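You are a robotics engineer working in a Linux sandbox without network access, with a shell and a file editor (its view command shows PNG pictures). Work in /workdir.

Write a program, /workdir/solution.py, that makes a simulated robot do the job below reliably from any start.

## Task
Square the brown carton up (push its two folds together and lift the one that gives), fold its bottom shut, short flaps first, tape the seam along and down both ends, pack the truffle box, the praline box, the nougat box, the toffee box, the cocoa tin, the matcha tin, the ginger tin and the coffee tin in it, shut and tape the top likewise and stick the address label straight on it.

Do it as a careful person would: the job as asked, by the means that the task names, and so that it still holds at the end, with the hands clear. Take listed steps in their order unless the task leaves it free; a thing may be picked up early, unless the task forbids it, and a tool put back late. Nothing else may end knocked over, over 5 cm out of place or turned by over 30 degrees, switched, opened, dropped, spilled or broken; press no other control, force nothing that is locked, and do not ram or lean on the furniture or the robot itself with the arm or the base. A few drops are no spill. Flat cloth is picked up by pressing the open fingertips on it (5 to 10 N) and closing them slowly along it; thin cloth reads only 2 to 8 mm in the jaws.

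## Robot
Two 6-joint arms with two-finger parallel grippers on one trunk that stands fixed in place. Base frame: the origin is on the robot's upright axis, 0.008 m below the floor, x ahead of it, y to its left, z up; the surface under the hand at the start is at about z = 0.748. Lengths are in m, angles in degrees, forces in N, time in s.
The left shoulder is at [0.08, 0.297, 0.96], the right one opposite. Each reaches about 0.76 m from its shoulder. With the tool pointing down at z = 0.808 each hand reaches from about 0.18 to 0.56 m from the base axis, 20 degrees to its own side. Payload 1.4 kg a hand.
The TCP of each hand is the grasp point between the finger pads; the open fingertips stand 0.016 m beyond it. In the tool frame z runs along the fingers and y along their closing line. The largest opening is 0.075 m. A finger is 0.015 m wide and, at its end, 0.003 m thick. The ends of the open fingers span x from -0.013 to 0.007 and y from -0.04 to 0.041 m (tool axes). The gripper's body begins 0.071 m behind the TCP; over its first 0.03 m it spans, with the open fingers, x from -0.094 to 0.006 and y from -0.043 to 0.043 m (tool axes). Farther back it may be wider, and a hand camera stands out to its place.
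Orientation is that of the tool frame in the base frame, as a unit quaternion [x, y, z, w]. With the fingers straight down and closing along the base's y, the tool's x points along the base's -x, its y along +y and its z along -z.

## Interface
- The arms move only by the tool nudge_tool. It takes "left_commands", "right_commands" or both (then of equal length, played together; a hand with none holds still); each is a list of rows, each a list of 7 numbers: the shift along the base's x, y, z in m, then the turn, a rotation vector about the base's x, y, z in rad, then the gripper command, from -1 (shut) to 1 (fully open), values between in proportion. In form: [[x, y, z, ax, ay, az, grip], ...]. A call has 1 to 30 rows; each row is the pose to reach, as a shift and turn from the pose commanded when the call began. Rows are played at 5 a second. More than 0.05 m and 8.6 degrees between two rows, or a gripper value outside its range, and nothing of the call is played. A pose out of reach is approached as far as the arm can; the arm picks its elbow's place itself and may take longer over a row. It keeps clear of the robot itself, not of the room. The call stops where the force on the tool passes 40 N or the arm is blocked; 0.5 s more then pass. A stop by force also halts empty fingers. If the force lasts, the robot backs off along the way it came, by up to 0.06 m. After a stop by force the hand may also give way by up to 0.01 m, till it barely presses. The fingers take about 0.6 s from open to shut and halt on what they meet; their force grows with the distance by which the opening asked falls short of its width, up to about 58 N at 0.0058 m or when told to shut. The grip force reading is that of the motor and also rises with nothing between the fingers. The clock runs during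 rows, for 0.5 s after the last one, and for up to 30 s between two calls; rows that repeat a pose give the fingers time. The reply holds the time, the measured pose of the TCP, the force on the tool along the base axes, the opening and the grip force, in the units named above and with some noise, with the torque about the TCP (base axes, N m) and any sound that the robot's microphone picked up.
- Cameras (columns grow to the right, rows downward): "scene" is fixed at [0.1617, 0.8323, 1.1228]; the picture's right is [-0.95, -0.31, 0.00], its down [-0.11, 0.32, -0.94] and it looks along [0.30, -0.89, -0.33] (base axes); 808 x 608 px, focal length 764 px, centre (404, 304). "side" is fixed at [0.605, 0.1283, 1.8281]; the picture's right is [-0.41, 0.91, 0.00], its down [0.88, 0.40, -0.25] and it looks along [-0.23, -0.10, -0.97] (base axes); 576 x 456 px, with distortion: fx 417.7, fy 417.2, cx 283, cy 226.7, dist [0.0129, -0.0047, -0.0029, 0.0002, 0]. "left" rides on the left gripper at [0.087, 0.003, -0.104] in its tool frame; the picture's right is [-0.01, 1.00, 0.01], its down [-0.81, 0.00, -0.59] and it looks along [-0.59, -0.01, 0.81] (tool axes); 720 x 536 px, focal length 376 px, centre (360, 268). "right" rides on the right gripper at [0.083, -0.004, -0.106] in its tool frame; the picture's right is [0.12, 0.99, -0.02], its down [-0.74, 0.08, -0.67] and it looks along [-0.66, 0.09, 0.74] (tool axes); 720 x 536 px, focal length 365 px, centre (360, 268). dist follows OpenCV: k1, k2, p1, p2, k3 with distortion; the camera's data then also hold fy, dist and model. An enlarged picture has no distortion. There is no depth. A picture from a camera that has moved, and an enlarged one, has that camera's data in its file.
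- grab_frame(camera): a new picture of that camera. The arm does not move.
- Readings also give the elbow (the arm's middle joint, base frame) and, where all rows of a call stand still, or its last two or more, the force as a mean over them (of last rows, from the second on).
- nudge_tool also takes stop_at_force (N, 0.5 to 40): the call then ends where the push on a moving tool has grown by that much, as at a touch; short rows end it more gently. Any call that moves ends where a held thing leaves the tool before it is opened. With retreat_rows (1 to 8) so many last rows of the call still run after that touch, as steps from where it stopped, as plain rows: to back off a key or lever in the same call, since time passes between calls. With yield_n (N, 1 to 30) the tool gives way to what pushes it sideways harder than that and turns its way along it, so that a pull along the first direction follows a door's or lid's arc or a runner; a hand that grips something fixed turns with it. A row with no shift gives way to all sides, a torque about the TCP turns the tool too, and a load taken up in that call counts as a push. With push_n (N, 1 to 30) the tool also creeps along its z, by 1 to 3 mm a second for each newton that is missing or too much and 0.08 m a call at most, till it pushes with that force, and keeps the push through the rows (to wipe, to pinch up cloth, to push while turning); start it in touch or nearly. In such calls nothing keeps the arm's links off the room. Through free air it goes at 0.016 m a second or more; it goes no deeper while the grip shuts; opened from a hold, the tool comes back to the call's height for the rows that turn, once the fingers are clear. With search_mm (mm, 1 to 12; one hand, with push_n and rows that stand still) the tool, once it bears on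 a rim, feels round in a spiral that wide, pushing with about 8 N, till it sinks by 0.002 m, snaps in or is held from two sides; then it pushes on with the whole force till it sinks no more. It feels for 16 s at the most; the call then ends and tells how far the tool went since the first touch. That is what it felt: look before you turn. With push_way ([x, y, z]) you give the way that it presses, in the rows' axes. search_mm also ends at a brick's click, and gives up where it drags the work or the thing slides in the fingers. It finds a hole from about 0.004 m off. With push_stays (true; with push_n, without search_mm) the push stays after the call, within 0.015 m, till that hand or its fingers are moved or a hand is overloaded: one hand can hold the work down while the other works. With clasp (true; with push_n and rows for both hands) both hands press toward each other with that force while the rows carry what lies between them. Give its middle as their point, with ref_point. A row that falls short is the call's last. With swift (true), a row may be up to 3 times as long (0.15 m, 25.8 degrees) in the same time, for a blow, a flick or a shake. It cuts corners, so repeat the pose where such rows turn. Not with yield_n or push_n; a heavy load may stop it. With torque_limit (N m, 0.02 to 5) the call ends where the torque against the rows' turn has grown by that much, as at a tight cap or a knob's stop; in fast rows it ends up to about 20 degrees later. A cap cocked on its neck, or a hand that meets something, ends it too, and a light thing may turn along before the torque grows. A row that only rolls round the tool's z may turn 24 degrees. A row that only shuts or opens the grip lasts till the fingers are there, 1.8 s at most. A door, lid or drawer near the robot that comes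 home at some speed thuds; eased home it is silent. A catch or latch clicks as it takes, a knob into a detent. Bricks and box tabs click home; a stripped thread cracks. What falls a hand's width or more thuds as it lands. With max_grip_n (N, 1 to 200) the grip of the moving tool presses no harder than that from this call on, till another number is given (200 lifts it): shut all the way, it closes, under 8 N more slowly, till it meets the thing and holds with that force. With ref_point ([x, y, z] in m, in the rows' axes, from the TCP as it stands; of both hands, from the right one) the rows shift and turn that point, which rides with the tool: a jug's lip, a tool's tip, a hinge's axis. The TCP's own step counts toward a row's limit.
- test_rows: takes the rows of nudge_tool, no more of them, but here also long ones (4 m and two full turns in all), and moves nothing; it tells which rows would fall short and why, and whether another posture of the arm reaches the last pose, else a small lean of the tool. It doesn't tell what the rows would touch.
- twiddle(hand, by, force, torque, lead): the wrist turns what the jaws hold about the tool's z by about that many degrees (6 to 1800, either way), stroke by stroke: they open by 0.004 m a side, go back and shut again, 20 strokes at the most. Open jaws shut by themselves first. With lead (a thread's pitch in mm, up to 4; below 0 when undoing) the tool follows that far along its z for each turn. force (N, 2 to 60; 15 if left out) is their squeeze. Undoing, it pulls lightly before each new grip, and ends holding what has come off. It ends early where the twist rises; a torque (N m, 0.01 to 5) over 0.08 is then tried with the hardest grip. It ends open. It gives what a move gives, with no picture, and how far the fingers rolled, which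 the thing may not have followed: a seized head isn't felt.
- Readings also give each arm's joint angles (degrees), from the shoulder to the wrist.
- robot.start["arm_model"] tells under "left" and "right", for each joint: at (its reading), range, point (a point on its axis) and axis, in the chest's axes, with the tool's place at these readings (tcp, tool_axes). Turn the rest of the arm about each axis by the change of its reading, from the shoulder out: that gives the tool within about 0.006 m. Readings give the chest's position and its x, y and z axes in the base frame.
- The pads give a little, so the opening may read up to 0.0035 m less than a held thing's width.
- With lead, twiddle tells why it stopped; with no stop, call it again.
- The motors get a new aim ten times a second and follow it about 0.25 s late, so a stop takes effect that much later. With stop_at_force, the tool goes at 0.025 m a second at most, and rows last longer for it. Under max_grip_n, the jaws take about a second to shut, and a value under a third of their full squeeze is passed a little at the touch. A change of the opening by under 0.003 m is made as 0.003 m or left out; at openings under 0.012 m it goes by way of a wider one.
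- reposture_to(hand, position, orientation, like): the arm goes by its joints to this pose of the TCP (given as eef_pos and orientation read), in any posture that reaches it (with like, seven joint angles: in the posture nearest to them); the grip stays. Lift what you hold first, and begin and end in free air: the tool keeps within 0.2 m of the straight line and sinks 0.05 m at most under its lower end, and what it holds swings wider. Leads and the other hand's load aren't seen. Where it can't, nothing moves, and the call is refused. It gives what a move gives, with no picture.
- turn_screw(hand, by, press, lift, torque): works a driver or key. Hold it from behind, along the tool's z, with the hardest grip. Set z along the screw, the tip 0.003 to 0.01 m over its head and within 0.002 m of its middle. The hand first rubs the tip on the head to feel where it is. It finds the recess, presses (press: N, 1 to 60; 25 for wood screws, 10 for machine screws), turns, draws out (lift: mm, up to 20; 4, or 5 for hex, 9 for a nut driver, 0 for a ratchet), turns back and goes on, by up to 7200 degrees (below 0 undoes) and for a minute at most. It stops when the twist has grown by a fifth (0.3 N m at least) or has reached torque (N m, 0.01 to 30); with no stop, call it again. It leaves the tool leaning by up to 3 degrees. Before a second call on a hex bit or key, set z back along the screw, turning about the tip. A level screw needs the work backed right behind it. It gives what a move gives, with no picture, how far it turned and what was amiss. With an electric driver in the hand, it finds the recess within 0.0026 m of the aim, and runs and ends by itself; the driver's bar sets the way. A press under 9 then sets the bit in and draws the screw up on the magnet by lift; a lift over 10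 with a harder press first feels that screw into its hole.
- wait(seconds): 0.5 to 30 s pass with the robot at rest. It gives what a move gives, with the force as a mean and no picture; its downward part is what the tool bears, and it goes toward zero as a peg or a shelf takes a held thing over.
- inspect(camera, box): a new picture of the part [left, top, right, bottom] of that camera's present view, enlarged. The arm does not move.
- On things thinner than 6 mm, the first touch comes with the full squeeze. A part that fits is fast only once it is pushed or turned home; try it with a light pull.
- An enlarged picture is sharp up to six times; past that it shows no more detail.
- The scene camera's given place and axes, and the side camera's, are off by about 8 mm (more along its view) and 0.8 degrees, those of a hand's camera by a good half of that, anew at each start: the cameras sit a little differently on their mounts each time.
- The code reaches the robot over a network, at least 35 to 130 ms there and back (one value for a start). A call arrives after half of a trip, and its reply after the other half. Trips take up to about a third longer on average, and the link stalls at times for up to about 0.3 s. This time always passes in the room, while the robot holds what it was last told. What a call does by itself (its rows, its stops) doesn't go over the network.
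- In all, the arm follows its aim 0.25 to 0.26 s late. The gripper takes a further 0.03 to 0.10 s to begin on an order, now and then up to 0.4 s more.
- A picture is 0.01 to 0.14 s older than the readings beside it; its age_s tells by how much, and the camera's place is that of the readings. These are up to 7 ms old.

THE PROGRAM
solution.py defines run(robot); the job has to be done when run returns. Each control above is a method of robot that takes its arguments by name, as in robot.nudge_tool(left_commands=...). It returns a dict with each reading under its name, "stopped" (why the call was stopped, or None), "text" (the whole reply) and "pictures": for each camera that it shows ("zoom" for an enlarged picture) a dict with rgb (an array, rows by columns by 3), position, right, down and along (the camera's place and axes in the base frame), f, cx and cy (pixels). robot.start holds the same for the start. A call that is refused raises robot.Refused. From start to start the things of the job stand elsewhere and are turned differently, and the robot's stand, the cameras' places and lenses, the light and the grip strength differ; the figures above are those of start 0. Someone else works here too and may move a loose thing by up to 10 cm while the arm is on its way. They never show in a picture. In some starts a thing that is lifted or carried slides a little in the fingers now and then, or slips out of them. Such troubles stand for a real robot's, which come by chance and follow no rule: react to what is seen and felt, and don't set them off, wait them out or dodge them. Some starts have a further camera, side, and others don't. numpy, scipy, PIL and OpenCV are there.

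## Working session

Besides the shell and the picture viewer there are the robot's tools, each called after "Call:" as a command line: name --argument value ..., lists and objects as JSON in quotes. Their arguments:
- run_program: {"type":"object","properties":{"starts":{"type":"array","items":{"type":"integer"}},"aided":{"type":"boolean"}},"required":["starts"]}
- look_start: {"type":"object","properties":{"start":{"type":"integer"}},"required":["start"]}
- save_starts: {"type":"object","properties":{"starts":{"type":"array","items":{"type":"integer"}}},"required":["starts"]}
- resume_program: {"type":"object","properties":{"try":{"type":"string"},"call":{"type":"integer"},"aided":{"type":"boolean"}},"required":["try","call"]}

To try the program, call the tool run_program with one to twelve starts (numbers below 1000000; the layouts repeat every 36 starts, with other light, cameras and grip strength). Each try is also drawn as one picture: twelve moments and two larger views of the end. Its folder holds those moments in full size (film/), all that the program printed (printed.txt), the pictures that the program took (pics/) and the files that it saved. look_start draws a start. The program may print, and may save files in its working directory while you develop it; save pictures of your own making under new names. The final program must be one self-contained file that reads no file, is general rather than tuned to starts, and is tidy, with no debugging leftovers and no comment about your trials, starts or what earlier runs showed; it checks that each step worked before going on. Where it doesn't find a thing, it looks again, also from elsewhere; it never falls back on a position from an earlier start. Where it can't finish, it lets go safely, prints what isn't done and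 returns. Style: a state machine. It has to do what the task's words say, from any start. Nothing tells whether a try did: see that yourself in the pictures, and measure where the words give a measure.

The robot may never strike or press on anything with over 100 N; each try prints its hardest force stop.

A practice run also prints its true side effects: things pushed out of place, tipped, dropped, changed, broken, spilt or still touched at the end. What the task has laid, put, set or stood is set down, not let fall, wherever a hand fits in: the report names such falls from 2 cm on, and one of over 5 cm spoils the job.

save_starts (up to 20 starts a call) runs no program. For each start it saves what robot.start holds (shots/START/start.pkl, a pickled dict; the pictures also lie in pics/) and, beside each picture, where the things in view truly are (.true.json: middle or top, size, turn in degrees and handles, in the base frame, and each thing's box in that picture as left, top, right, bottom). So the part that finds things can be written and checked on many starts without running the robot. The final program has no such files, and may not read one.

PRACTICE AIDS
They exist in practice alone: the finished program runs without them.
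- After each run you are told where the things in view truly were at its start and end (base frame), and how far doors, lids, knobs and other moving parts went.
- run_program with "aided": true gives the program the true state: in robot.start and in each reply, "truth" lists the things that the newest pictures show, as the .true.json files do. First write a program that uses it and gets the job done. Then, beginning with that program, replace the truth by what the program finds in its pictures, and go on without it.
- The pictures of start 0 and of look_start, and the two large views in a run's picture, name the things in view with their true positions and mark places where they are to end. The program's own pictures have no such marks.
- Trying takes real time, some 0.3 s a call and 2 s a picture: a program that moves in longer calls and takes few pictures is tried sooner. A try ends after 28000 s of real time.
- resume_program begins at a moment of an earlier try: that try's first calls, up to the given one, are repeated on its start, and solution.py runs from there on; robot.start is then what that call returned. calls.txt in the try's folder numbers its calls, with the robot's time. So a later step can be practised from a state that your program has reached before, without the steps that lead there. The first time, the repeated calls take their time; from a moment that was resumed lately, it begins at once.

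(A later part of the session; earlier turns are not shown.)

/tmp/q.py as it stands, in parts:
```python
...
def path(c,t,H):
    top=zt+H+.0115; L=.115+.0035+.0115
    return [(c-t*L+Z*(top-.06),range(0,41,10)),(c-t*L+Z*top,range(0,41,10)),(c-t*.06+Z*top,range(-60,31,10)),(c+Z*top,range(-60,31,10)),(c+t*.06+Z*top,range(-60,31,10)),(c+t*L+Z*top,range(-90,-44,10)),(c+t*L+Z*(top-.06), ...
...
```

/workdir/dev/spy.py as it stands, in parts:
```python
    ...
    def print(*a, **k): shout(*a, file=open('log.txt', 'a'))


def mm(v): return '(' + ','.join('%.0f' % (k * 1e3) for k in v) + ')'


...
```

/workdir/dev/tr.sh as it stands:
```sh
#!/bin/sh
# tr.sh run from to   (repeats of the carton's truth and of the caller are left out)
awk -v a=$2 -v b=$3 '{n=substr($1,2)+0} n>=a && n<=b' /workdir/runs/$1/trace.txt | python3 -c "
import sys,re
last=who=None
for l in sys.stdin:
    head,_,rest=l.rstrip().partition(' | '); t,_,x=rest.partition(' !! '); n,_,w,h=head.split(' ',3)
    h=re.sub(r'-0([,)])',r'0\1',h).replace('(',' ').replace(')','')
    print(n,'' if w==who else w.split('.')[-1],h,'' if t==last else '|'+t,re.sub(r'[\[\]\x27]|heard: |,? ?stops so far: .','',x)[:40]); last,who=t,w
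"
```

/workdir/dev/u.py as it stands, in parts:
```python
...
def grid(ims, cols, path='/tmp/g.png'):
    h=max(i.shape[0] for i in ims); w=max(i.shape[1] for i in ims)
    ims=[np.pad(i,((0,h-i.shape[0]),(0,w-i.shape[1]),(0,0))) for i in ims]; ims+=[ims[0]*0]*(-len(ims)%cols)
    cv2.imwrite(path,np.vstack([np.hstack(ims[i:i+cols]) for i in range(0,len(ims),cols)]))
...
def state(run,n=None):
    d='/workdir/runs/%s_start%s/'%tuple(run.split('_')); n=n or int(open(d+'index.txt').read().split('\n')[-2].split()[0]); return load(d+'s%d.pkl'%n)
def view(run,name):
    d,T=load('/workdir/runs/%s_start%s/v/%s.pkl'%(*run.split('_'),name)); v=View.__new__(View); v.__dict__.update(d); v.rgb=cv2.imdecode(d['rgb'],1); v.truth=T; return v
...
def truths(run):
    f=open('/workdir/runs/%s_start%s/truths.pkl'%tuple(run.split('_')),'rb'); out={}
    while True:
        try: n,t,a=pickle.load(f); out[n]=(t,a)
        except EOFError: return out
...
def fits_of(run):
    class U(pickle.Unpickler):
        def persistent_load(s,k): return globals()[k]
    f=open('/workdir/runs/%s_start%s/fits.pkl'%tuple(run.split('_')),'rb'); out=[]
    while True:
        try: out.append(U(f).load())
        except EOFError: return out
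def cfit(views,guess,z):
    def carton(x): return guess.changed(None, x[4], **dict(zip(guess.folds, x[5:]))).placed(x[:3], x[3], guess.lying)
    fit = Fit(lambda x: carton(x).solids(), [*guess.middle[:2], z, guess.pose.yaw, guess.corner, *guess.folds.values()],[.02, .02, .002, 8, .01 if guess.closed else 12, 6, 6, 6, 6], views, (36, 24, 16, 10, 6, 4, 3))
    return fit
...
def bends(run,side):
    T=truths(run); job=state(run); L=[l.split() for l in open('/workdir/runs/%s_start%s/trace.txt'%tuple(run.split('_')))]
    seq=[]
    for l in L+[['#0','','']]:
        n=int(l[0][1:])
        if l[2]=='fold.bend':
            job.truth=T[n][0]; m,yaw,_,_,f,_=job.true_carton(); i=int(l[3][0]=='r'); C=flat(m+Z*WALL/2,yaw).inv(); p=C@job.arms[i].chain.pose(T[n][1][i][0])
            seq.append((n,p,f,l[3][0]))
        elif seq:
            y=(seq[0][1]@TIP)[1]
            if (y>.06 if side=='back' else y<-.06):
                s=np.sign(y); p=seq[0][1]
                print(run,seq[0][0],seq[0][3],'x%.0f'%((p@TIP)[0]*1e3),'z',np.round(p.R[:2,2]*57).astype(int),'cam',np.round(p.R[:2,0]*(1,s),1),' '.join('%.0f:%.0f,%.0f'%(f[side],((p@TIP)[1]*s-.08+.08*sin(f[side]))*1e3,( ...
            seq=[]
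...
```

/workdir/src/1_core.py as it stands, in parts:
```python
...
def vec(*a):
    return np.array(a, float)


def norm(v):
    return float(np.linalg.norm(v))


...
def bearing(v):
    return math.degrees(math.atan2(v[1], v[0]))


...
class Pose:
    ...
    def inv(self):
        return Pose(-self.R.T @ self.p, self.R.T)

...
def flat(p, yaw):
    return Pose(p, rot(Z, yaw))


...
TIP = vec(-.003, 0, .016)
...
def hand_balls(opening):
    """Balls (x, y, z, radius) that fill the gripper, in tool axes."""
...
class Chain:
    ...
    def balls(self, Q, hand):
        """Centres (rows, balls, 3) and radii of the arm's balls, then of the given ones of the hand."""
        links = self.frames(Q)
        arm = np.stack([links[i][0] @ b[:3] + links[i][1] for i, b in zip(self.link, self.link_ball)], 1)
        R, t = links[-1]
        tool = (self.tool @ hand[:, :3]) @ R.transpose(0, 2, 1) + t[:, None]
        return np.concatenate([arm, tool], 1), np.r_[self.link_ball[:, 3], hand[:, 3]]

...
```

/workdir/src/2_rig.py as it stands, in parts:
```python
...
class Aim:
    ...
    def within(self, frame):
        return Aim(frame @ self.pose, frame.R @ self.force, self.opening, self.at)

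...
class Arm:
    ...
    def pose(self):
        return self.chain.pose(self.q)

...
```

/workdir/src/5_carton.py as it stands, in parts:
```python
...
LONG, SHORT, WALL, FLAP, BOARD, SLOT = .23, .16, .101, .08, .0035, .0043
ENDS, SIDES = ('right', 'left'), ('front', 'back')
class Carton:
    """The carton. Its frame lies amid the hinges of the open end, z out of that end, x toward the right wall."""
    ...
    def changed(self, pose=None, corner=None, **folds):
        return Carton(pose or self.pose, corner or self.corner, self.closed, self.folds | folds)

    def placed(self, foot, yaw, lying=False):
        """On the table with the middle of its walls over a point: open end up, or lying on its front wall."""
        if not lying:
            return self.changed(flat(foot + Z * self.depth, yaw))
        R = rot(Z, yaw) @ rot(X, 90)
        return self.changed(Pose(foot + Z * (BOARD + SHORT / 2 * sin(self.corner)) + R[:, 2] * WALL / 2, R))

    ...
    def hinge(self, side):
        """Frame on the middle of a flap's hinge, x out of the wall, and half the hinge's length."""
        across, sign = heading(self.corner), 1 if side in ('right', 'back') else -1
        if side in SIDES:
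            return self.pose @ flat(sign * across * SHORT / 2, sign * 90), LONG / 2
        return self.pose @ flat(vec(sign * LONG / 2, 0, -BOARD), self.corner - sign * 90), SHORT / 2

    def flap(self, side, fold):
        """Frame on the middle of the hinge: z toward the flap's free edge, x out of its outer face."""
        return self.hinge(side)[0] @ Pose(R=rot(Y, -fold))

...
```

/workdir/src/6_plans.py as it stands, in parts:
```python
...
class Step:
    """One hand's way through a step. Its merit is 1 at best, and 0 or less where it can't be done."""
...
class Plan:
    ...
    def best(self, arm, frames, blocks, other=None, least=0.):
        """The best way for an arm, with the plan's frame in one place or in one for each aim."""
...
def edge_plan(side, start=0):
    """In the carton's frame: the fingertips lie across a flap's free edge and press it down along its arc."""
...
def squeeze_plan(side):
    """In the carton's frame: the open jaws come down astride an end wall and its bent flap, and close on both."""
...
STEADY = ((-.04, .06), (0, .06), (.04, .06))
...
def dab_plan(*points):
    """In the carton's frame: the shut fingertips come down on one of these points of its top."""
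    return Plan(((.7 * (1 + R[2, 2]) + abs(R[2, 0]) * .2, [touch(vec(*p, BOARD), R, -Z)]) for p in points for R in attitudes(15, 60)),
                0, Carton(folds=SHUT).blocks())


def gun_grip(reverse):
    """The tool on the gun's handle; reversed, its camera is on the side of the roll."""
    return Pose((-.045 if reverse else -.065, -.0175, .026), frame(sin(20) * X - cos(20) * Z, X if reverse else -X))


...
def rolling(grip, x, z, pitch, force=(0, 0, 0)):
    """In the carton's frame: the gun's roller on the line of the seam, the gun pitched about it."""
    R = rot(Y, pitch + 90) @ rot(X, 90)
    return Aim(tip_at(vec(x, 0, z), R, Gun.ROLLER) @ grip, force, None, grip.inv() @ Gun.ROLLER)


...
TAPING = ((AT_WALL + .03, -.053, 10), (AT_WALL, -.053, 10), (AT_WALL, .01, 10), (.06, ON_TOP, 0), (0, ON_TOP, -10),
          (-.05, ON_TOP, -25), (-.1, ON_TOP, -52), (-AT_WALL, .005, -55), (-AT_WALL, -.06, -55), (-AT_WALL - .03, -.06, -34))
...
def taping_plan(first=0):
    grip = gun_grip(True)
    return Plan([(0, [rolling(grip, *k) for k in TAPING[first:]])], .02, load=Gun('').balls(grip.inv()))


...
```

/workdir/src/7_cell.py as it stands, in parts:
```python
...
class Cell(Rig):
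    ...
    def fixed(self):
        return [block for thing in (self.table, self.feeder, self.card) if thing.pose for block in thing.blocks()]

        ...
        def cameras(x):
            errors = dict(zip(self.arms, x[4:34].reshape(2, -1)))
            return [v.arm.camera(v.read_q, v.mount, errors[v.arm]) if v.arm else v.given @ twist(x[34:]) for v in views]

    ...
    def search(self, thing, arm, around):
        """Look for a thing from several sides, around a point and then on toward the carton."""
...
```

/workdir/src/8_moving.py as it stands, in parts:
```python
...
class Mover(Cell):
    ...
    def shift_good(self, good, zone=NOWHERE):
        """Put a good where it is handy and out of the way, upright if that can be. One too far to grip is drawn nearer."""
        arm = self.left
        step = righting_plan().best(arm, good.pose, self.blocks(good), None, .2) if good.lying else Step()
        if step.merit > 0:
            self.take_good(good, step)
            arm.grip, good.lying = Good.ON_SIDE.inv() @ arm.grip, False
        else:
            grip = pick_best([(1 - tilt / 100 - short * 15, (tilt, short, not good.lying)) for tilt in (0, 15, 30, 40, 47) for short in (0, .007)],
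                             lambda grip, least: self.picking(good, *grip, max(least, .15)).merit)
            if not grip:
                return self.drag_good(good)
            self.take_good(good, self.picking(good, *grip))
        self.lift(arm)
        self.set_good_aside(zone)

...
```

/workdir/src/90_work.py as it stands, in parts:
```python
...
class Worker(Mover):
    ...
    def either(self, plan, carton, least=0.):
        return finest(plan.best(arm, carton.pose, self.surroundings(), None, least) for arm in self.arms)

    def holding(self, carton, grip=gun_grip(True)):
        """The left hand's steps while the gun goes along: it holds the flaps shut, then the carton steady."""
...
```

```bash
cd /workdir; cat >> dev/u.py <<'E'
def bend_calls(pat):
    for f in sorted(glob.glob('/workdir/runs/%s/trace.txt'%pat)):
        run=f.split('/')[-2].replace('_start','_'); last=0
        for l in open(f):
            l=l.split(); n=int(l[0][1:])
            if l[2].endswith('.bend'):
                if n>last+3 and os.path.exists(f[:-9]+'v/%ds.pkl'%(n-1)): yield run,n,l[3][0],l[4]
                last=n
E
dev/q <<'E'
from u import *
cur=None; out={}
for run,n,a,e in bend_calls('093*'):
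    if run!=cur: cur=run; F=fits_of(run); T=truths(run); job=state(run)
    names,guess,z,*_=[k for k in F if k[0][-1]=='%ds'%(n-1)][0]
    V=[view(run,k) for k in names]; i=int(a=='r'); own=V[i]
    tip=job.arms[i].chain.pose(own.read_q+job.arms[i].errors[:6])@TIP
    side=min(guess.folds,key=lambda s:abs((guess.flap(s,guess.folds[s]).inv()@tip)[0]))
    res=[]
    for k in (1,4):
        own.doubt=np.repeat([.0015,.004],3)*k
        fit=cfit(V,guess,z); x=fit.x; c=guess.changed(None,x[4],**dict(zip(guess.folds,x[5:]))).placed(x[:3],x[3])
        t=fit.cameras[own]@own.pose.inv()@tip
        d=(c.hinge(side)[0].inv()@t-c.hinge(side)[0].inv()@c.flap(side,c.folds[side])@(Z*FLAP))-(guess.hinge(side)[0].inv()@tip-guess.hinge(side)[0].inv()@guess.flap(side,guess.folds[side])@(Z*FLAP))
        res.append('%.0f,%.0f'%(d[0]*1e3,d[2]*1e3))
    out.setdefault((side,a),[]).append('%s#%d %s e%s'%(run[4:],n,' '.join(res),e.split(',')[-1][:-1]))
for k in sorted(out): print(k,' | '.join(out[k]))
E
```

```text
('back', 'l') 36#296 2,-1 3,-4 e1 | 38#236 -4,-1 -1,-4 e4 | 39#263 2,-2 2,-2 e2 | 39#770 1,-2 1,-2 e3 | 41#258 -3,-1 1,-5 e3 | 41#791 -4,-0 -3,-0 e1 | 45#257 2,-1 2,-0 e1 | 45#948 0,-0 -1,1 e-1 | 45#967 5,0 5,1 e-2 | 46#264 5,-3 4,-2 e-1 | 46#794 3,0 2,1 e-2 | 47#283 3,-1 3,-2 e1 | 50#288 -0,-0 3,-4 e1 | 50#841 6,0 5,1 e-19 | 51#274 5,-2 5,-1 e-1
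('front', 'l') 36#276 -4,0 -2,-3 e4 | 39#243 2,-0 2,-0 e2 | 41#238 4,-2 4,-3 e4 | 47#247 2,0 2,-0 e-1
('front', 'r') 38#216 2,0 2,-0 e1 | 39#747 2,-0 2,-0 e0 | 41#770 2,1 2,1 e-0 | 45#238 2,0 0,-2 e-0 | 45#928 2,-1 2,-1 e-2 | 46#230 0,-0 1,1 e-1 | 46#770 0,0 0,0 e-3 | 47#223 2,-0 2,-2 e-5 | 47#806 3,-1 3,-1 e-2 | 50#268 2,0 3,1 e-0 | 50#821 3,0 3,0 e-2 | 51#241 2,0 2,0 e0
('left', 'r') 36#220 0,1 1,1 e-1 | 36#755 -5,-0 -5,-1 e-3 | 38#161 -2,1 -2,2 e-0 | 39#187 -0,-2 -1,-2 e-0 | 39#690 -3,-1 -4,-2 e-2 | 40#239 -0,-0 1,1 e-2 | 41#183 -2,-0 -1,1 e1 | 41#718 -5,-1 -6,-2 e-0 | 45#875 -4,-0 -4,-0 e-1 | 46#174 -3,1 -2,2 e-1 | 46#714 -7,-2 -6,1 e-3 | 47#170 -2,-2 -2,-1 e-1 | 47#751 -4,0 -4,-0 e-2 | 50#209 1,0 1,0 e1 | 50#767 -4,-0 -5,-3 e-1
('right', 'r') 36#185 0,1 1,2 e-3 | 36#720 -2,2 -2,3 e-4 | 38#139 -3,0 -1,4 e-1 | 39#165 -2,-0 -2,0 e-2 | 39#669 -2,-0 -4,-2 e-3 | 40#218 -4,1 -3,3 e-2 | 41#162 -2,1 -1,3 e-0 | 41#698 -2,1 -1,3 e-3 | 45#158 1,-0 1,0 e0 | 45#180 1,-1 -1,-1 e-0 | 45#853 0,-0 1,1 e-2 | 46#153 -1,0 -1,1 e-2 | 46#692 -2,-1 -1,-0 e-4 | 47#150 -3,0 -4,0 e-2 | 47#718 -0,-0 -0,-0 e-4 | 50#187 -2,0 -2,1 e-1 | 50#746 -2,-0 -2,1 e-3 | 51#136 1,-0 1,-1 e-0 | 51#172 1,-2 -0,-2 e-0
```

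```bash
cd /workdir; cat >> dev/u.py <<'E'
def shoves(pat):
    import re
    out={}
    for f in sorted(glob.glob('/workdir/runs/%s/trace.txt'%pat)):
        run=f.split('/')[-2].replace('_start','_'); seq=[]
        for l in list(open(f))+['#0 0 x']:
            w=l.split()
            if w[2].endswith('.bend'):
                m=re.search(r'T\((\S+),(\S+),(\S+)\) y(\S+) t\S+ c\S+ f([-\d/]+)',l)
                if m: seq.append((int(w[0][1:]),vec(*map(float,m.groups()[:4])),vec(*map(float,m[5].split('/'))),int(w[4].split(',')[-1][:-1])))
            elif seq and 'stand_back' not in w[2]:
                P=np.array([s[1] for s in seq]); F=np.array([s[2] for s in seq]); i=(F.max(0)-F[0]).argmax(); d=np.linalg.norm(np.diff(P[:,:2],axis=0),axis=1)
                if len(d):
                    k=d.argmax()
                    out.setdefault((('right','left','front','back')[i],bool(P[0,2]<90)),[]).append('%s#%d max%.0f end%.0f d%.0f/%.0f'%(run[4:],seq[0][0],F[:,i].max(),F[-1,i],norm(P[-1,:2]-P[0,:2]),P[-1,3]-P[0,3])+(' [%d/%d f%.0f>%.0f %.0f]'%(k+1,len(d),F[k,i],F[k+1,i],d[k]) if d[k]>7 else ''))
                seq=[]
    for k in sorted(out): print(k,' | '.join(out[k]))
E
dev/q <<'E'
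from u import *
shoves('093*')
E
dev/tr.sh 093_start41 790 803
```

```text
('back', False) 36#296 max90 end46 d22/1 [9/10 f82>90 15] | 38#236 max90 end47 d19/1 [8/10 f65>87 12] | 39#263 max90 end46 d16/-1 [9/10 f81>90 9] | 41#258 max90 end47 d25/1 [9/10 f86>90 12] | 45#257 max90 end47 d17/-1 [8/10 f57>88 21] | 46#264 max90 end46 d25/-1 [9/10 f79>90 18] | 47#283 max90 end46 d18/-3 [8/10 f53>81 14] | 50#288 max90 end45 d16/-1 [9/10 f69>90 16] | 51#274 max90 end45 d16/-3 [9/10 f75>90 9]
('back', True) 39#770 max88 end45 d1/0 | 41#791 max90 end46 d14/-2 [9/10 f79>90 12] | 45#948 max32 end13 d7/-1 | 45#967 max80 end40 d1/0 | 46#794 max85 end43 d7/0 [6/10 f34>33 8] | 50#841 max0 end-3 d28/8 [3/10 f-2>-2 7]
('front', False) 36#276 max90 end46 d19/1 [9/10 f82>90 13] | 38#216 max90 end46 d20/-1 [9/10 f82>90 13] | 39#243 max71 end38 d10/0 | 41#238 max90 end45 d24/-4 [9/10 f71>90 13] | 45#238 max90 end46 d17/0 [7/9 f66>86 13] | 46#230 max88 end45 d20/4 [8/10 f63>81 16] | 47#223 max47 end23 d30/-2 [7/10 f30>39 9] | 47#247 max87 end44 d11/-1 [5/7 f65>81 9] | 50#268 max90 end46 d13/0 [8/10 f68>84 12] | 51#241 max89 end45 d19/0 [8/10 f68>83 14]
('front', True) 39#747 max85 end42 d1/-1 | 41#770 max86 end44 d1/0 | 45#928 max86 end43 d1/0 | 46#770 max86 end43 d1/0 | 47#806 max52 end25 d44/-3 [6/10 f32>30 22] | 50#821 max86 end43 d1/0
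('left', False) 36#220 max123 end65 d24/-1 [8/12 f69>86 15] | 38#161 max123 end65 d26/1 [9/12 f86>97 15] | 39#187 max124 end65 d26/-1 [8/12 f74>84 20] | 40#239 max126 end66 d23/0 [8/12 f69>84 11] | 41#183 max125 end66 d25/2 [9/12 f85>98 11] | 45#180 max126 end66 d24/-1 [8/12 f70>86 13] | 46#174 max122 end64 d27/0 [9/12 f86>94 12] | 47#170 max123 end64 d24/0 [8/12 f68>87 15] | 50#209 max129 end68 d21/1 [7/12 f48>70 14] | 51#172 max124 end65 d24/1 [7/12 f45>70 12]
('left', True) 36#755 max124 end66 d9/-1 [8/12 f66>79 8] | 39#690 max133 end70 d1/0 | 41#718 max130 end69 d8/-1 | 45#875 max132 end70 d1/0 | 46#714 max132 end69 d1/0 | 47#751 max132 end69 d1/0 | 50#767 max134 end71 d1/0
('right', False) 36#185 max120 end64 d29/3 [7/12 f42>72 18] | 38#139 max120 end73 d33/3 [6/11 f36>76 20] | 39#165 max109 end59 d49/2 [7/12 f41>71 32] | 40#218 max37 end37 d19/3 [6/11 f34>37 21] | 41#162 max123 end76 d28/-2 [6/11 f46>75 19] | 45#158 max124 end66 d31/1 [7/12 f40>78 21] | 46#153 max122 end64 d27/0 [7/12 f40>71 16] | 47#150 max120 end62 d33/2 [6/11 f41>71 16] | 50#187 max109 end59 d32/1 [7/12 f42>75 18] | 51#136 max124 end65 d30/0 [7/12 f41>71 15]
('right', True) 36#720 max126 end66 d16/1 [6/11 f38>72 12] | 39#669 max124 end65 d61/0 [2/11 f0>9 46] | 41#698 max124 end66 d56/2 [4/11 f15>33 41] | 45#853 max135 end71 d4/2 | 46#692 max127 end67 d53/4 [3/12 f3>12 43] | 47#718 max128 end67 d8/2 [6/11 f46>72 7] | 50#746 max126 end67 d11/2 [6/11 f43>73 11]
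#791 bend l 550,-46,185 e -2,1,1 F 2,-1,4 w1 |T(484,-108,52) y-47 t90 c88 f93/95/44/-4? 
#792  l 546,-48,178 e 3,8,-5 F 2,2,14 w0 |T(484,-108,52) y-47 t90 c88 f93/95/44/-3? 
#793  l 540,-54,178 e 4,8,-4 F -1,3,16 w0 |T(484,-108,52) y-47 t90 c88 f93/95/44/2? 
#794  l 520,-72,174 e -9,-3,-5 F 0,2,14 w0 |T(484,-108,52) y-47 t90 c88 f93/95/44/23? 
#795  l 514,-79,170 e -7,-2,-3 F -3,3,11 w0 |T(484,-108,52) y-47 t90 c88 f93/95/44/30? 
#796  l 510,-84,168 e -4,-1,2 F 0,0,11 w1 |T(484,-108,52) y-47 t90 c88 f93/95/44/36? 
#797  l 515,-93,168 e 6,-5,12 F -2,4,8 w1 |T(491,-115,52) y-48 t90 c88 f93/95/44/38? 
#798  l 501,-104,142 e -5,-14,8 F -2,1,7 w0 |T(491,-115,52) y-48 t90 c88 f93/95/44/62? 
#799  l 498,-106,120 e -9,-17,-1 F -3,-3,6 w0 |T(491,-115,52) y-48 t90 c88 f93/95/44/79? 
#800  l 511,-87,105 e 5,3,-2 F -1,-3,5 w0 |T(498,-105,52) y-49 t90 c88 f93/95/44/90? 
#801  l 507,-89,188 e 1,1,-9 F -3,2,-2 w1 |T(498,-105,52) y-49 t90 c88 f93/95/44/46? 
#802 travel l 392,90,243 e 4,-2,-5 F 4,-1,1 w74 r 321,-215,280 e 0,-1,-1 F 2,0,1 w75  
```

```bash
cd /workdir; dev/tr.sh 093_start39 660 681; dev/tr.sh 093_start46 690 697; sed -n '175,281p' src/2_rig.py
```

```text
#663 travel r 588,-176,195 e -2,-4,1 F -4,-2,-2 w0 |T(453,-79,53) y-45 t90 c88 f-1/0/-1/-3? 
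#664 settle r 592,-172,196 e 2,1,2 F -1,0,0 w0  
#665  r 589,-172,192 e 0,1,-2 F -3,-1,-1 w0  
#669 bend r 588,-172,177 e -2,0,-3 F 3,0,4 w0 |T(453,-79,53) y-45 t90 c88 f-2/0/-1/-3? 
#670  r 584,-169,175 e 3,-6,-3 F 1,0,10 w0 |T(453,-79,53) y-45 t90 c88 f0/0/-1/-3? 
#671  r 576,-161,174 e 3,-5,-1 F 1,-1,11 w0 |T(481,-116,53) y-45 t90 c88 f9/0/-1/-3 
#672  r 569,-153,172 e 3,-5,2 F 3,-1,8 w0 |T(481,-116,53) y-45 t90 c88 f16/0/-1/-3 
#673  r 551,-135,160 e -9,7,-2 F -1,0,8 w0 |T(481,-116,53) y-45 t90 c88 f37/0/-1/-3 
#674  r 551,-134,160 e -4,2,8 F -7,-3,7 w0 |T(481,-116,53) y-45 t90 c88 f38/0/-1/-3 
#675  r 548,-123,117 e -5,11,-13 F 0,1,4 w0 |T(497,-121,53) y-45 t90 c88 f76/0/-1/-3 
#676  r 552,-130,106 e 0,4,-5 F -1,1,3 w0 |T(497,-121,53) y-45 t90 c88 f83/0/-1/-3 
#677  r 553,-132,92 e 1,2,0 F -1,2,3 w0 |T(497,-121,53) y-45 t90 c88 f95/0/-1/-3 
#678  r 555,-135,74 e 3,0,1 F 1,1,3 w0 |T(497,-121,53) y-45 t90 c88 f111/0/-1/-3 
#679  r 557,-137,59 e 4,-2,4 F -3,0,3 w0 |T(497,-121,53) y-45 t90 c88 f124/0/-1/-3 
#680  r 552,-135,189 e -1,-1,-5 F 5,2,1 w0 |T(497,-121,53) y-45 t90 c88 f65/0/-1/-3 
#681 travel l 378,80,260 e -1,0,-2 F -2,0,0 w75 r 379,-186,271 e 2,1,0 F 5,1,2 w75  
#692 bend r 583,-178,177 e -4,-2,-4 F 2,1,3 w0 |T(454,-81,53) y-47 t90 c88 f-2/1/0/-4? 
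#693  r 581,-176,175 e -1,-5,-5 F 1,-1,9 w0 |T(454,-81,53) y-47 t90 c88 f-1/1/0/-4? 
#694  r 577,-172,175 e 1,-7,-4 F 1,0,11 w0 |T(454,-81,53) y-47 t90 c88 f3/1/0/-4? 
#695  r 568,-163,173 e -1,-6,-2 F 0,-3,10 w0 |T(476,-118,53) y-47 t90 c88 f12/1/0/-4 
#696  r 559,-154,170 e -2,-5,0 F 0,-2,10 w0 |T(476,-118,53) y-47 t90 c88 f21/1/0/-4 
#697  r 551,-141,163 e -4,1,1 F -2,-3,8 w0 |T(477,-117,53) y-46 t90 c88 f33/1/0/-4 

    def anchor(self, arm):
        """After a stop, tell the arm its pose outright, so that the next rows start from a known one."""
        if arm.adrift:
            pose = arm.row(arm.aim)
            with suppress(Trouble):
                reply = self.call('reposture_to', hand=arm.name, position=pose.p.tolist(),
                                  orientation=Rotation.from_matrix(pose.R).as_quat().tolist())
                arm.command, arm.adrift = (arm.read_pose, True) if reply['stopped'] else (pose, False)

    def go(self, ways, speed=.1, spin=30, hold=0, **options):
        """Move along straight lines through way points (poses or aims), the arms in step."""
        ways = {arm: [w if isinstance(w, Aim) else Aim(w) for w in (way if isinstance(way, list) else [way])]
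                for arm, way in ways.items()}
        rows, last = {arm: [] for arm in ways}, {arm: arm.aim for arm in ways}
        for i in range(max(map(len, ways.values()))):
            aims = {arm: way[min(i, len(way) - 1)] for arm, way in ways.items()}
            seconds = max(max(norm(a.pose @ a.at - last[arm].pose @ a.at) / speed, angle(a.pose.R, last[arm].pose.R) / spin,
                              norm(a.force - last[arm].force) / 15) for arm, a in aims.items())
            n = max(1, math.ceil(seconds * 5 - .2))
            for arm, aim in aims.items():
                rows[arm] += [last[arm].toward(aim, (j + 1) / n) for j in range(n)]
            last = aims
        return self.play({arm: row + row[-1:] * hold for arm, row in rows.items()}, **options)

    def jaws(self, arm, opening, hold=2, **options):
        aim = arm.aim
        return self.play({arm: [Aim(aim.pose, aim.force, opening, aim.at)] * (1 + hold)}, **options)

    def settle(self, *arms, tolerance=.0015, tries=4):
        """Make up for friction and load until the tools are where they are aimed."""
        for attempt in range(tries):
            late = [arm for arm in arms if norm(arm.lag()) > tolerance + attempt * .0008]
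            if not late:
                return
            for arm in late:
                arm.correct()
            self.play({arm: [arm.aim] * 2 for arm in late})

    def back_off(self, shifts, speed=.08):
        """Take the force off and shift the hands, toward their bases as far as their reach needs."""
        ways = {}
        for arm, shift in shifts.items():
            inward = unit((arm.chain.base - arm.aim.pose.p) * (1, 1, 0))
            aims = [arm.aim.exerting() + (shift + inward * d) for d in (0, .01, -.01, .02, -.02, .035, .05)]
            ways[arm] = [arm.aim.exerting(), max(aims, key=lambda aim: min(arm.reach(aim.pose), 2))]
        return self.go(ways, speed)

    def space(self, arm, blocks, opening=None, other=True):
        return Space(arm.chain, arm.hand(opening), blocks, self.other(arm).balls() if other else None)

    def travel(self, goals, blocks, opening=None, margin=.02, shunned=()):
        """Bring the hands to poses by a free way: together where that is clear, else one after the other."""
        ends, openings = {}, opening if isinstance(opening, dict) else dict.fromkeys(goals, opening)
        for arm, pose in goals.items():
            ends[arm], reach = arm.solve(pose)
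            if reach < 0:
                raise Trouble(f'the {arm.name} hand does not reach {np.round(pose.p, 3)}')
        rows = None
        if len(goals) == 2:
            spaces = {arm: self.space(arm, blocks, openings.get(arm), False) for arm in goals}
            ways = {arm: spaces[arm].route(arm.q, q, margin, shunned) for arm, q in ends.items()}
            if all(ways.values()):
                rows = {arm: joint_rows(spaces[arm], way) for arm, way in ways.items()}
                n = max(map(len, rows.values()))
                rows = {arm: np.array(r + r[-1:] * (n - len(r))) for arm, r in rows.items()}
                gaps = gap_between(*(arm.balls(r) for arm, r in rows.items()))
                if gaps.min() < min(.03, gaps[0] - .002, gaps[-1] - .002):
                    rows = None
        if rows:
            return self.follow(rows, openings)
        waiting = list(goals)
        while waiting:
            for arm in waiting:
                space = self.space(arm, blocks, openings.get(arm))
                apart = gap_between(arm.balls(ends[arm]), space.other)[0] > (0 if waiting[1:] else -.035)
                way = space.route(arm.q, ends[arm], margin, shunned) if apart else None
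                if way:
                    break
            else:
                raise Trouble(f'no free way for the {arm.name} hand')
            self.follow({arm: joint_rows(space, way)}, openings)
            waiting.remove(arm)

    def follow(self, rows, openings):
        for arm in rows:
            arm.relax()
        pause = 2 * any(openings.get(arm) is not None and openings[arm] < arm.width - .015 for arm in rows)
        stopped = self.play({arm: [Aim(arm.chain.pose(q), opening=openings.get(arm)) for q in [r[0]] * pause + list(r)] for arm, r in rows.items()})
        ends = {arm: arm.chain.pose(r[-1]) for arm, r in rows.items()}
        if stopped and (stopped != 'out of reach' or any(norm(arm.pose.p - end.p) > .015 for arm, end in ends.items())):
            raise Trouble(f'an arm was stopped on its way: {stopped}')
        for arm, end in ends.items():
            arm.aim = Aim(end)


def joint_rows(space, way):
    """Rows along joint way points, slow at the ends, at corners and where there is little room."""
    parts = [np.linspace(a, b, int(np.abs(b - a).max() / .03) + 2)[1:] for a, b in zip(way, way[1:])]
    Q = np.vstack([way[0], *parts])
    poses, pace = [space.chain.pose(q) for q in Q], np.interp(space.gaps(Q), (.01, .03), (.35, 1))
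    lengths = [max(norm(u.p - v.p) / .04, angle(u.R, v.R) / 8, np.abs(a - b).max() / .15) + 1e-6 for u, v, a, b in zip(poses, poses[1:], Q, Q[1:])]
    pace[np.cumsum([0, *map(len, parts)])] = .3
    far = np.cumsum([0, *lengths])
    pace = (pace + .4 * np.abs(far - far[:, None])).min(1)
    times = np.cumsum([0, *(lengths / pace[1:])])
    return list(np.transpose([np.interp(np.linspace(0, times[-1], int(times[-1]) + 2)[1:], times, joint) for joint in Q.T]))
```

```bash
cd /workdir; dev/tr.sh 093_start41 802 832; grep -n "#8[0-4][0-9] see\|places" runs/093_start41/log.txt | head -5; grep -h places runs/093*/log.txt | uniq | sort | uniq -c
```

```text
#802 travel l 392,90,243 e 4,-2,-5 F 4,-1,1 w74 r 321,-215,280 e 0,-1,-1 F 2,0,1 w75 |T(498,-105,52) y-49 t90 c88 f93/95/44/46? 
#806 travel l 411,8,89 e 2,0,-1 F 0,0,3 w14 r 603,-220,95 e 0,2,2 F 3,0,-1 w0 |T(498,-105,52) y-49 t90 c88 f93/95/44/46 
#807 settle l 407,7,87 e -1,-1,-2 F 0,0,-1 w0 r 603,-222,92 e 0,0,-1 F -3,1,0 w0  
#808  l 408,8,88 e 0,0,-2 F 0,-2,-1 w0  
#812 slide l 428,-21,81 e 3,-4,6 F -6,5,-1 w0 r 573,-194,69 e -6,4,-6 F 4,-6,-1 w0 |T(499,-106,52) y-50 t90 c88 f93/95/44/46? 
#813  l 400,-44,84 e 10,4,9 F -5,6,-1 w0 r 558,-211,69 e -2,1,-6 F 7,-6,-1 w0 |T(492,-106,52) y-55 t90 c88 f92/95/44/46? 
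#814 back_off l 373,-29,82 e 1,1,-3 F 2,-1,-1 w0 r 569,-232,81 e 1,-1,-4 F -9,4,1 w0  
#816 travel l 377,71,241 e -1,0,-7 F 1,0,-1 w75 r 430,-234,267 e 0,-1,-3 F -2,-1,0 w75 |T(490,-105,52) y-56 t90 c88 f92/95/44/46? 
#821 travel l 409,10,89 e 3,-2,0 F -1,0,1 w0 r 581,-234,97 e 1,1,2 F -4,3,0 w0  
#822 settle l 406,13,86 e 0,1,-3 F -2,0,0 w0 r 579,-235,94 e 0,0,-1 F -4,1,0 w0  
#823  l 405,11,87 e -1,0,-2 F 1,0,-2 w0  
#827 slide l 425,-20,83 e 2,-6,9 F -3,6,0 w0 r 552,-205,72 e -5,4,-3 F 3,-6,0 w0  
#828  l 399,-42,80 e 9,6,5 F -5,7,-1 w0 r 556,-215,74 e -4,-3,-1 F 0,-5,1 w0 |T(490,-108,52) y-53 t90 c88 f92/95/44/46? 
#829 back_off l 371,-29,82 e 0,2,-3 F 2,0,1 w0 r 559,-231,87 e 1,1,2 F 6,-1,-1 w0 |T(490,-109,52) y-52 t90 c88 f92/95/44/46? 
#831 travel l 379,70,241 e 0,-1,-7 F -1,0,-1 w75 r 432,-232,267 e 1,0,-2 F 4,1,3 w75 |T(489,-108,52) y-53 t90 c88 f92/95/44/45? 
3:  places ['(430,-130)-46', '(415,50)-120', '(460,-100)-44']
6:  places ['(430,-130)-46', '(415,50)-120', '(475,-130)-44']
92:  #805 see 1.21 (502,-107,53) y-50 UP c90 f93/93/45/47 | T(498,-105,52) y-49 t90 c88 f93/95/44/46?
94:  #819 see 1.19 (490,-111,52) y-56 UP c90 f93/93/45/47 | T(490,-105,52) y-56 t90 c88 f92/95/44/46?
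96:  #834 see 1.21 (488,-117,53) y-53 UP c90 f93/93/45/47 | T(489,-108,52) y-53 t90 c88 f92/95/44/45?
      1   places ['(415,-130)-46', '(415,50)-120', '(475,-130)-44']
      1   places ['(430,-115)-46', '(415,50)-120', '(475,-130)-44']
      1   places ['(430,-130)-46', '(385,-25)-120', '(475,-130)-44']
      1   places ['(430,-130)-46', '(400,20)-120', '(475,-130)-44']
      1   places ['(430,-130)-46', '(415,35)-120', '(475,-130)-44']
      1   places ['(430,-130)-46', '(415,50)-120', '(430,-145)-53']
      1   places ['(430,-130)-46', '(415,50)-120', '(460,-100)-44']
      5   places ['(430,-130)-46', '(415,50)-120', '(475,-130)-44']
      1   places ['(445,-130)-46', '(415,50)-120', '(475,-115)-44']
      1   places ['(445,-130)-46', '(430,35)-120', '(475,-100)-44']
      1   places ['(445,-130)-46', '(430,35)-120', '(475,-130)-44']
      1   places ['(445,-130)-46', '(430,50)-120', '(475,-130)-44']
      1   places ['(475,-145)-46', '(460,50)-120', '(475,-130)-44']
```

```bash
cd /workdir; dev/q <<'E'
from u import *
V=[view('093_41',k) for k in ('824l','825r','826s')]
grid([cv2.resize(v.rgb[:,:,::-1],(600,450)) for v in V],3)
job=state('093_41',819); T=truths('093_41')
for n in (827,828):
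    for a,x in zip(job.arms,T[n][1]):
        p=job.carton.pose.inv()@a.chain.pose(x[0]); print(n,a.name,mm(p@TIP),p.R.T.round(2).tolist())
E
```

```text
827 left (-117,-2,-28) [[-0.46, -0.21, -0.86], [-0.15, 0.98, -0.16], [0.88, 0.06, -0.48]]
827 right (121,2,-34) [[-0.82, -0.23, 0.52], [0.25, 0.67, 0.7], [-0.51, 0.71, -0.49]]
828 left (-113,-37,-32) [[-0.4, -0.31, -0.86], [-0.38, 0.91, -0.15], [0.83, 0.27, -0.48]]
828 right (131,1,-33) [[-0.77, -0.37, 0.52], [0.13, 0.71, 0.69], [-0.63, 0.6, -0.5]]
```

View /tmp/g.png

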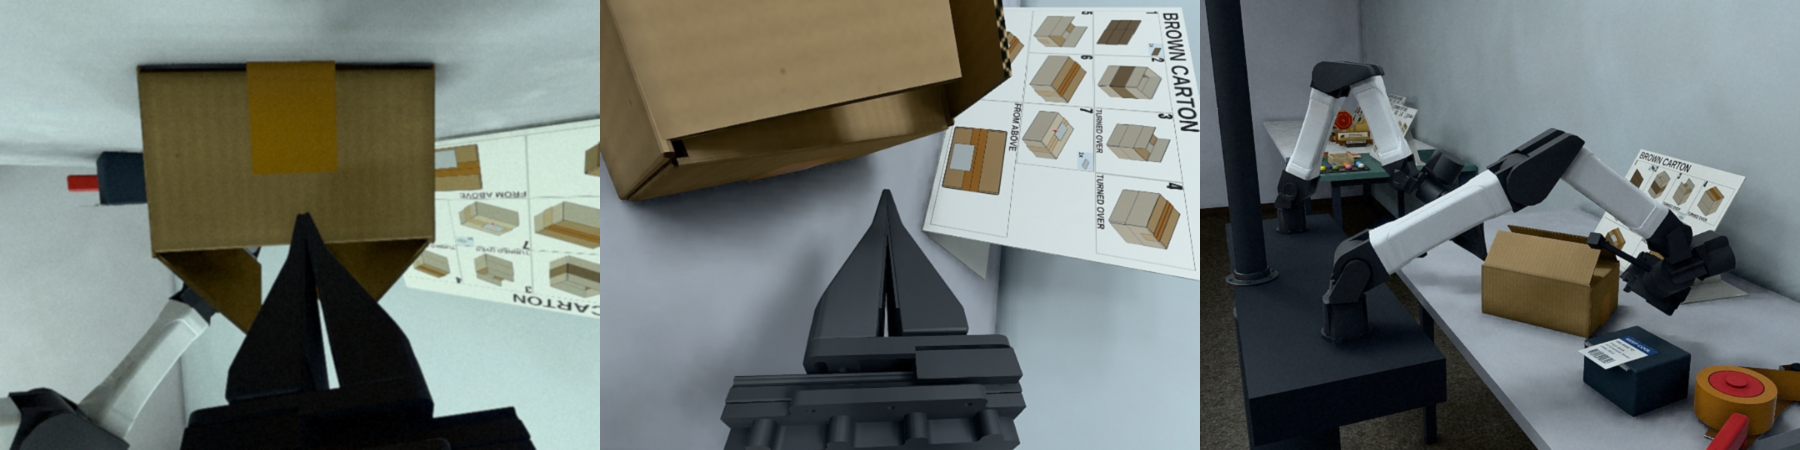

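```bash
cd /workdir; cat > dev/fmap.py <<'E'
from u import *
def fmap(job,closed=True,xs=(.43,.46,.49,.52),ys=(-.16,-.13,-.10,-.07),yaws=(-58,-52,-46,-40,-34)):
    d=lambda m:'.' if m<=0 else str(min(int(m*10),9))
    print('tape,hold,steady,edges,squeeze; columns y',ys)
    for yaw in yaws:
        print(yaw,' | '.join(' '.join(''.join(map(d,[taping_plan().best(job.right,c.pose,job.fixed()).merit,*(s.merit for s in job.holding(c)),
            min(job.either(edge_plan(s),c).merit for s in ENDS+SIDES),min(job.either(squeeze_plan(s),c).merit for s in ENDS)])) for c in [Carton(closed=closed).placed(vec(x,y,job.table.z),yaw) for y in ys]) for x in xs))
E
dev/q <<'E'
from fmap import *
job=state('093_39',663 if 0 else None); job.card.pose=None
fmap(job); fmap(job,False,(.39,.42,.45,.48))
E
```

```text
tape,hold,steady,edges,squeeze; columns y (-0.16, -0.13, -0.1, -0.07)
-58 99.89 99.89 99.89 99.99 | 99.89 99.89 99.89 99.89 | 99.79 99.79 99.79 99.87 | 98.47 98.77 99.76 99.76
-52 39689 39489 39.89 39.89 | 99589 99289 99.89 99.89 | 99178 99.77 99.77 99.77 | 98.47 99.76 99.76 99.65
-46 .9759 .9779 .9689 .9189 | 99759 99679 99689 99179 | 99657 99667 99677 99276 | 98646 99666 99265 99.64
-40 .9839 .9859 .9869 .9789 | 59739 59749 59868 59677 | 99737 99747 99757 99666 | .8626 29735 69654 99664
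-34 .9839 .9839 .9849 .9859 | .9838 .9838 .9837 .9857 | .9717 19717 69836 79846 | .87.4 .9714 .9724 .9744
tape,hold,steady,edges,squeeze; columns y (-0.16, -0.13, -0.1, -0.07)
-58 99.79 99.79 99.89 99.88 | 99.77 99.77 99.77 99.87 | 98.77 99.77 99.76 99.86 | 98.66 98.76 99.65 99.65
-52 99678 99178 99.78 99.77 | 99377 99.77 99.77 99.77 | 98077 99.77 99.76 99.76 | 98.66 98.65 99.65 99.65
-46 19867 19877 29377 39.77 | 99767 99677 99277 99.77 | 98657 99676 99176 99.66 | 98655 98465 99.65 99.64
-40 .9837 .9857 .9877 .9677 | 99837 99857 99867 99576 | 98736 99746 99766 99565 | .8724 28744 69654 99464
-34 .9837 .9837 .9857 .9867 | 98817 59827 59847 59856 | .8806 19826 69835 99854 | .8704 .8714 .9734 .9844
```

```bash
cd /workdir; dev/q <<'E'
from u import *
job=state('093_39'); job.card.pose=None
grip=gun_grip(True)
d=lambda m:'.' if m<=0 else str(min(int(m*10),9))
def st(c,pts,wider):
    hand = np.vstack([hand_balls(Arm.FULL) + (0, 0, 0, wider), job.gun.balls(grip.inv())])
    gun = Step(1, job.right, [rolling(grip, *k).within(c.pose) for k in TAPING[3:]], hand)
    return dab_plan(*pts).best(job.left, c.pose, job.fixed(), gun.swept).merit
B=tuple((x,.068) for x in (-.04,0,.04,.08))
for yaw in (-58,-52,-46,-40):
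    print(yaw,' | '.join(' '.join(''.join(d(st(c,*k)) for k in ((STEADY,.025),(B,.025),(B,.012),(B,0))) for c in [Carton(closed=True).placed(vec(x,y,job.table.z),yaw) for y in (-.16,-.13,-.10,-.07)]) for x in (.43,.46,.49,.52)))
E
grep -n "class Space" -A42 src/1_core.py
```

```text
-58 ..46 ..25 .... .... | ..05 ...3 .... .... | ...1 .... .... .... | .... .... .... ....
-52 6677 4567 ..56 ...3 | 5666 2366 ..46 ...4 | 1266 ..36 ..15 ...2 | ..16 ...4 ...1 ....
-46 7788 7778 6678 1267 | 7777 6677 6677 1166 | 6677 6667 6666 2266 | 6666 6666 2366 ..46
-40 8888 8899 8899 7789 | 7788 7788 8888 6678 | 7777 7777 7778 6677 | 6666 7777 6677 6667
238:class Space:
239-    """The room as one arm has it, with its hand's balls and the other arm's. The robot keeps its body clear of open fingers."""
240-    OPEN_FINGERS = hand_balls(.075)[[4, 5, 10, 11, 18, 19, 24, 25]] + (0, 0, 0, .012)
241-
242-    def __init__(self, chain, hand, blocks, other=None):
243-        self.chain, self.hand, self.blocks, self.other = chain, np.vstack([hand, self.OPEN_FINGERS]), ROBOT + list(blocks), other
244-        self.slack = np.r_[np.full(len(chain.link), .008), np.clip(np.linalg.norm(self.hand[:, :3], axis=1) * .05, 0, .008)]
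245-        self.middles, self.spans = np.array([(b.pose.p, np.abs(b.pose.R) @ b.half) for b in self.blocks]).swapaxes(0, 1)
246-
247-    def gaps(self, Q):
248-        """The least gap in each posture, as far as it is under 0.03 m."""
249-        centres, radii = self.chain.balls(Q, self.hand)
250-        centres, radii, own = centres[:, 2:], (radii + self.slack)[2:], len(self.chain.link) - 2
251-        low, high = centres.min(0), centres.max(0)
252-        middle, span = (low + high) / 2, (high - low) / 2 + radii[:, None] + .03
253-        real = -len(self.OPEN_FINGERS)
254-        gap = np.minimum(.03, .02 + gap_between((centres[:, :3], radii[:3]), (centres[:, own:real], radii[own:real])))
255-        close = (np.abs(middle - self.middles[:, None]) < span + self.spans[:, None]).all(2)
256-        close[:, 0] = close[len(ROBOT):, real:] = False
257-        for block, near in zip(self.blocks, close):
258-            if near.any():
259-                gap = np.minimum(gap, (block.distance(centres[:, near]) - radii[near]).min(1))
260-        if self.other is not None:
261-            close = (np.abs(middle - self.other[0][0, :, None]) < span + self.other[1][:, None, None]).all(2)
262-            close[:, real:] = False
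263-            if close.any():
264-                near, theirs = close.any(0), close.any(1)
265-                gap = np.minimum(gap, gap_between((centres[:, near], radii[near]), (self.other[0][:, theirs], self.other[1][theirs])))
266-        return gap
267-
268-    def route(self, q0, q1, margin=.02, shunned=()):
269-        """Joint way points from q0 to q1, round the shunned blocks if that can be. Near its ends the way may be as tight as they are."""
270-        ends, spaces = np.array([q0, q1]), [self] + ([Space(self.chain, self.hand, shunned)] if shunned else [])
271-        tights = [np.minimum(space.gaps(ends) - .001, margin) for space in spaces]
272-
273-        def free(a, b):
274-            Q = np.linspace(a, b, int(np.abs(b - a).max() / .025) + 2)
275-            wider = np.maximum(np.abs(Q[:, None] - ends).max(2) - .03, 0) * .03
276-            return all((space.gaps(Q) >= np.minimum((tight + wider).min(1), margin)).all() for space, tight in zip(spaces, tights))
277-
278-        if free(q0, q1):
279-            return [q0, q1]
280-        rng = np.random.default_rng(0)
```

```bash
cd /workdir; grep -l drag_good runs/09[0-3]*/trace.txt runs/08*/trace.txt | tr '\n' ' '; dev/q <<'E'
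from u import *
for f in sorted(glob.glob('/workdir/runs/0[89][0-9]*/trace.txt'))[::-1]:
    run=f.split('/')[-2].replace('_start','_'); L=[l.split() for l in open(f)]
    N=[int(l[0][1:]) for l in L if l[2].endswith('.drag_good')]
    if not N or run<'083': continue
    T=truths(run); job=state(run); arm=job.left
    for n in N[::2]:
        if n+2 not in T and n+3 not in T: continue
        p0,p1=(arm.chain.pose(T[k][1][0][0]) for k in (n,n+1))
        name=min((g.name for g in job.goods),key=lambda k:norm(job.G@vec(*T[n][0][k]['centre'])-p0@TIP))
        c=job.G@vec(*T[n][0][name]['centre']); F=flat(c,bearing(c-arm.chain.base)).inv()
        m=min(k for k in T if k>n+1); t=T[m][0][name]
        print(run,n,name,'r%.0f'%(norm((c-arm.chain.base)[:2])*1e3),'tip',mm(F@p0@TIP),'z',(F.R@p0.R[:,2]).round(1),'x',(F.R@p0.R[:,0]).round(1),'F',T[n][1][0][2].round(),'->',mm(F@job.G@vec(*t['centre'])),t.get('tilt'))
E
```

```text
runs/090_start51/trace.txt runs/093_start38/trace.txt runs/093_start51/trace.txt runs/083_start1/trace.txt runs/083_start13/trace.txt 093_51 405 truffle box r692 tip (8,-13,15) z [ 0.7  0.  -0.7] x [-0.2  0.9 -0.3] F [-4.  2.  4.] -> (-4,1,0) 0
093_51 417 truffle box r688 tip (11,-10,15) z [ 0.8 -0.  -0.7] x [-0.2  0.9 -0.3] F [-1. -0.  3.] -> (-43,38,5) 90
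093_51 448 matcha tin r721 tip (8,6,14) z [ 0.9 -0.  -0.5] x [0.1 1.  0.1] F [-5.  1.  5.] -> (-26,1,0) 0
093_51 464 matcha tin r695 tip (7,-7,15) z [ 0.7  0.  -0.7] x [-0. -1. -0.] F [-0. -0.  3.] -> (-32,-1,5) 89
093_38 360 coffee tin r705 tip (13,-1,18) z [ 0.8 -0.  -0.7] x [-0. -1. -0.] F [-6. -0.  4.] -> (-19,-6,5) 89
090_51 388 truffle box r692 tip (6,-13,15) z [ 0.7 -0.  -0.7] x [-0.1  1.  -0.1] F [ 1. -1.  2.] -> (-3,-0,0) 0
090_51 401 truffle box r689 tip (6,-1,13) z [ 0.7 -0.  -0.7] x [ 0.  1. -0.] F [-3.  1.  3.] -> (-6,1,0) 0
090_51 432 matcha tin r721 tip (8,-16,15) z [ 0.8 -0.  -0.5] x [ 0.1 -1.   0.2] F [-5.  1.  4.] -> (-2,1,0) 0
090_51 446 matcha tin r720 tip (4,-13,17) z [ 0.8 -0.  -0.5] x [-0.1  1.  -0.2] F [-5.  1.  3.] -> (-76,1,0) 0
083_13 369 nougat box r699 tip (8,6,19) z [ 0.7 -0.  -0.7] x [-0.1 -1.  -0.1] F [-1. -0.  2.] -> (-3,-0,0) 0
083_13 382 nougat box r696 tip (11,-10,18) z [ 0.8 -0.  -0.7] x [-0.1  1.  -0.1] F [-5.  0.  4.] -> (-70,2,0) 0
083_1 353 cocoa tin r694 tip (5,11,16) z [ 0.8  0.  -0.6] x [ 0. -1. -0.] F [-2.  0.  4.] -> (-68,-0,0) 0
```

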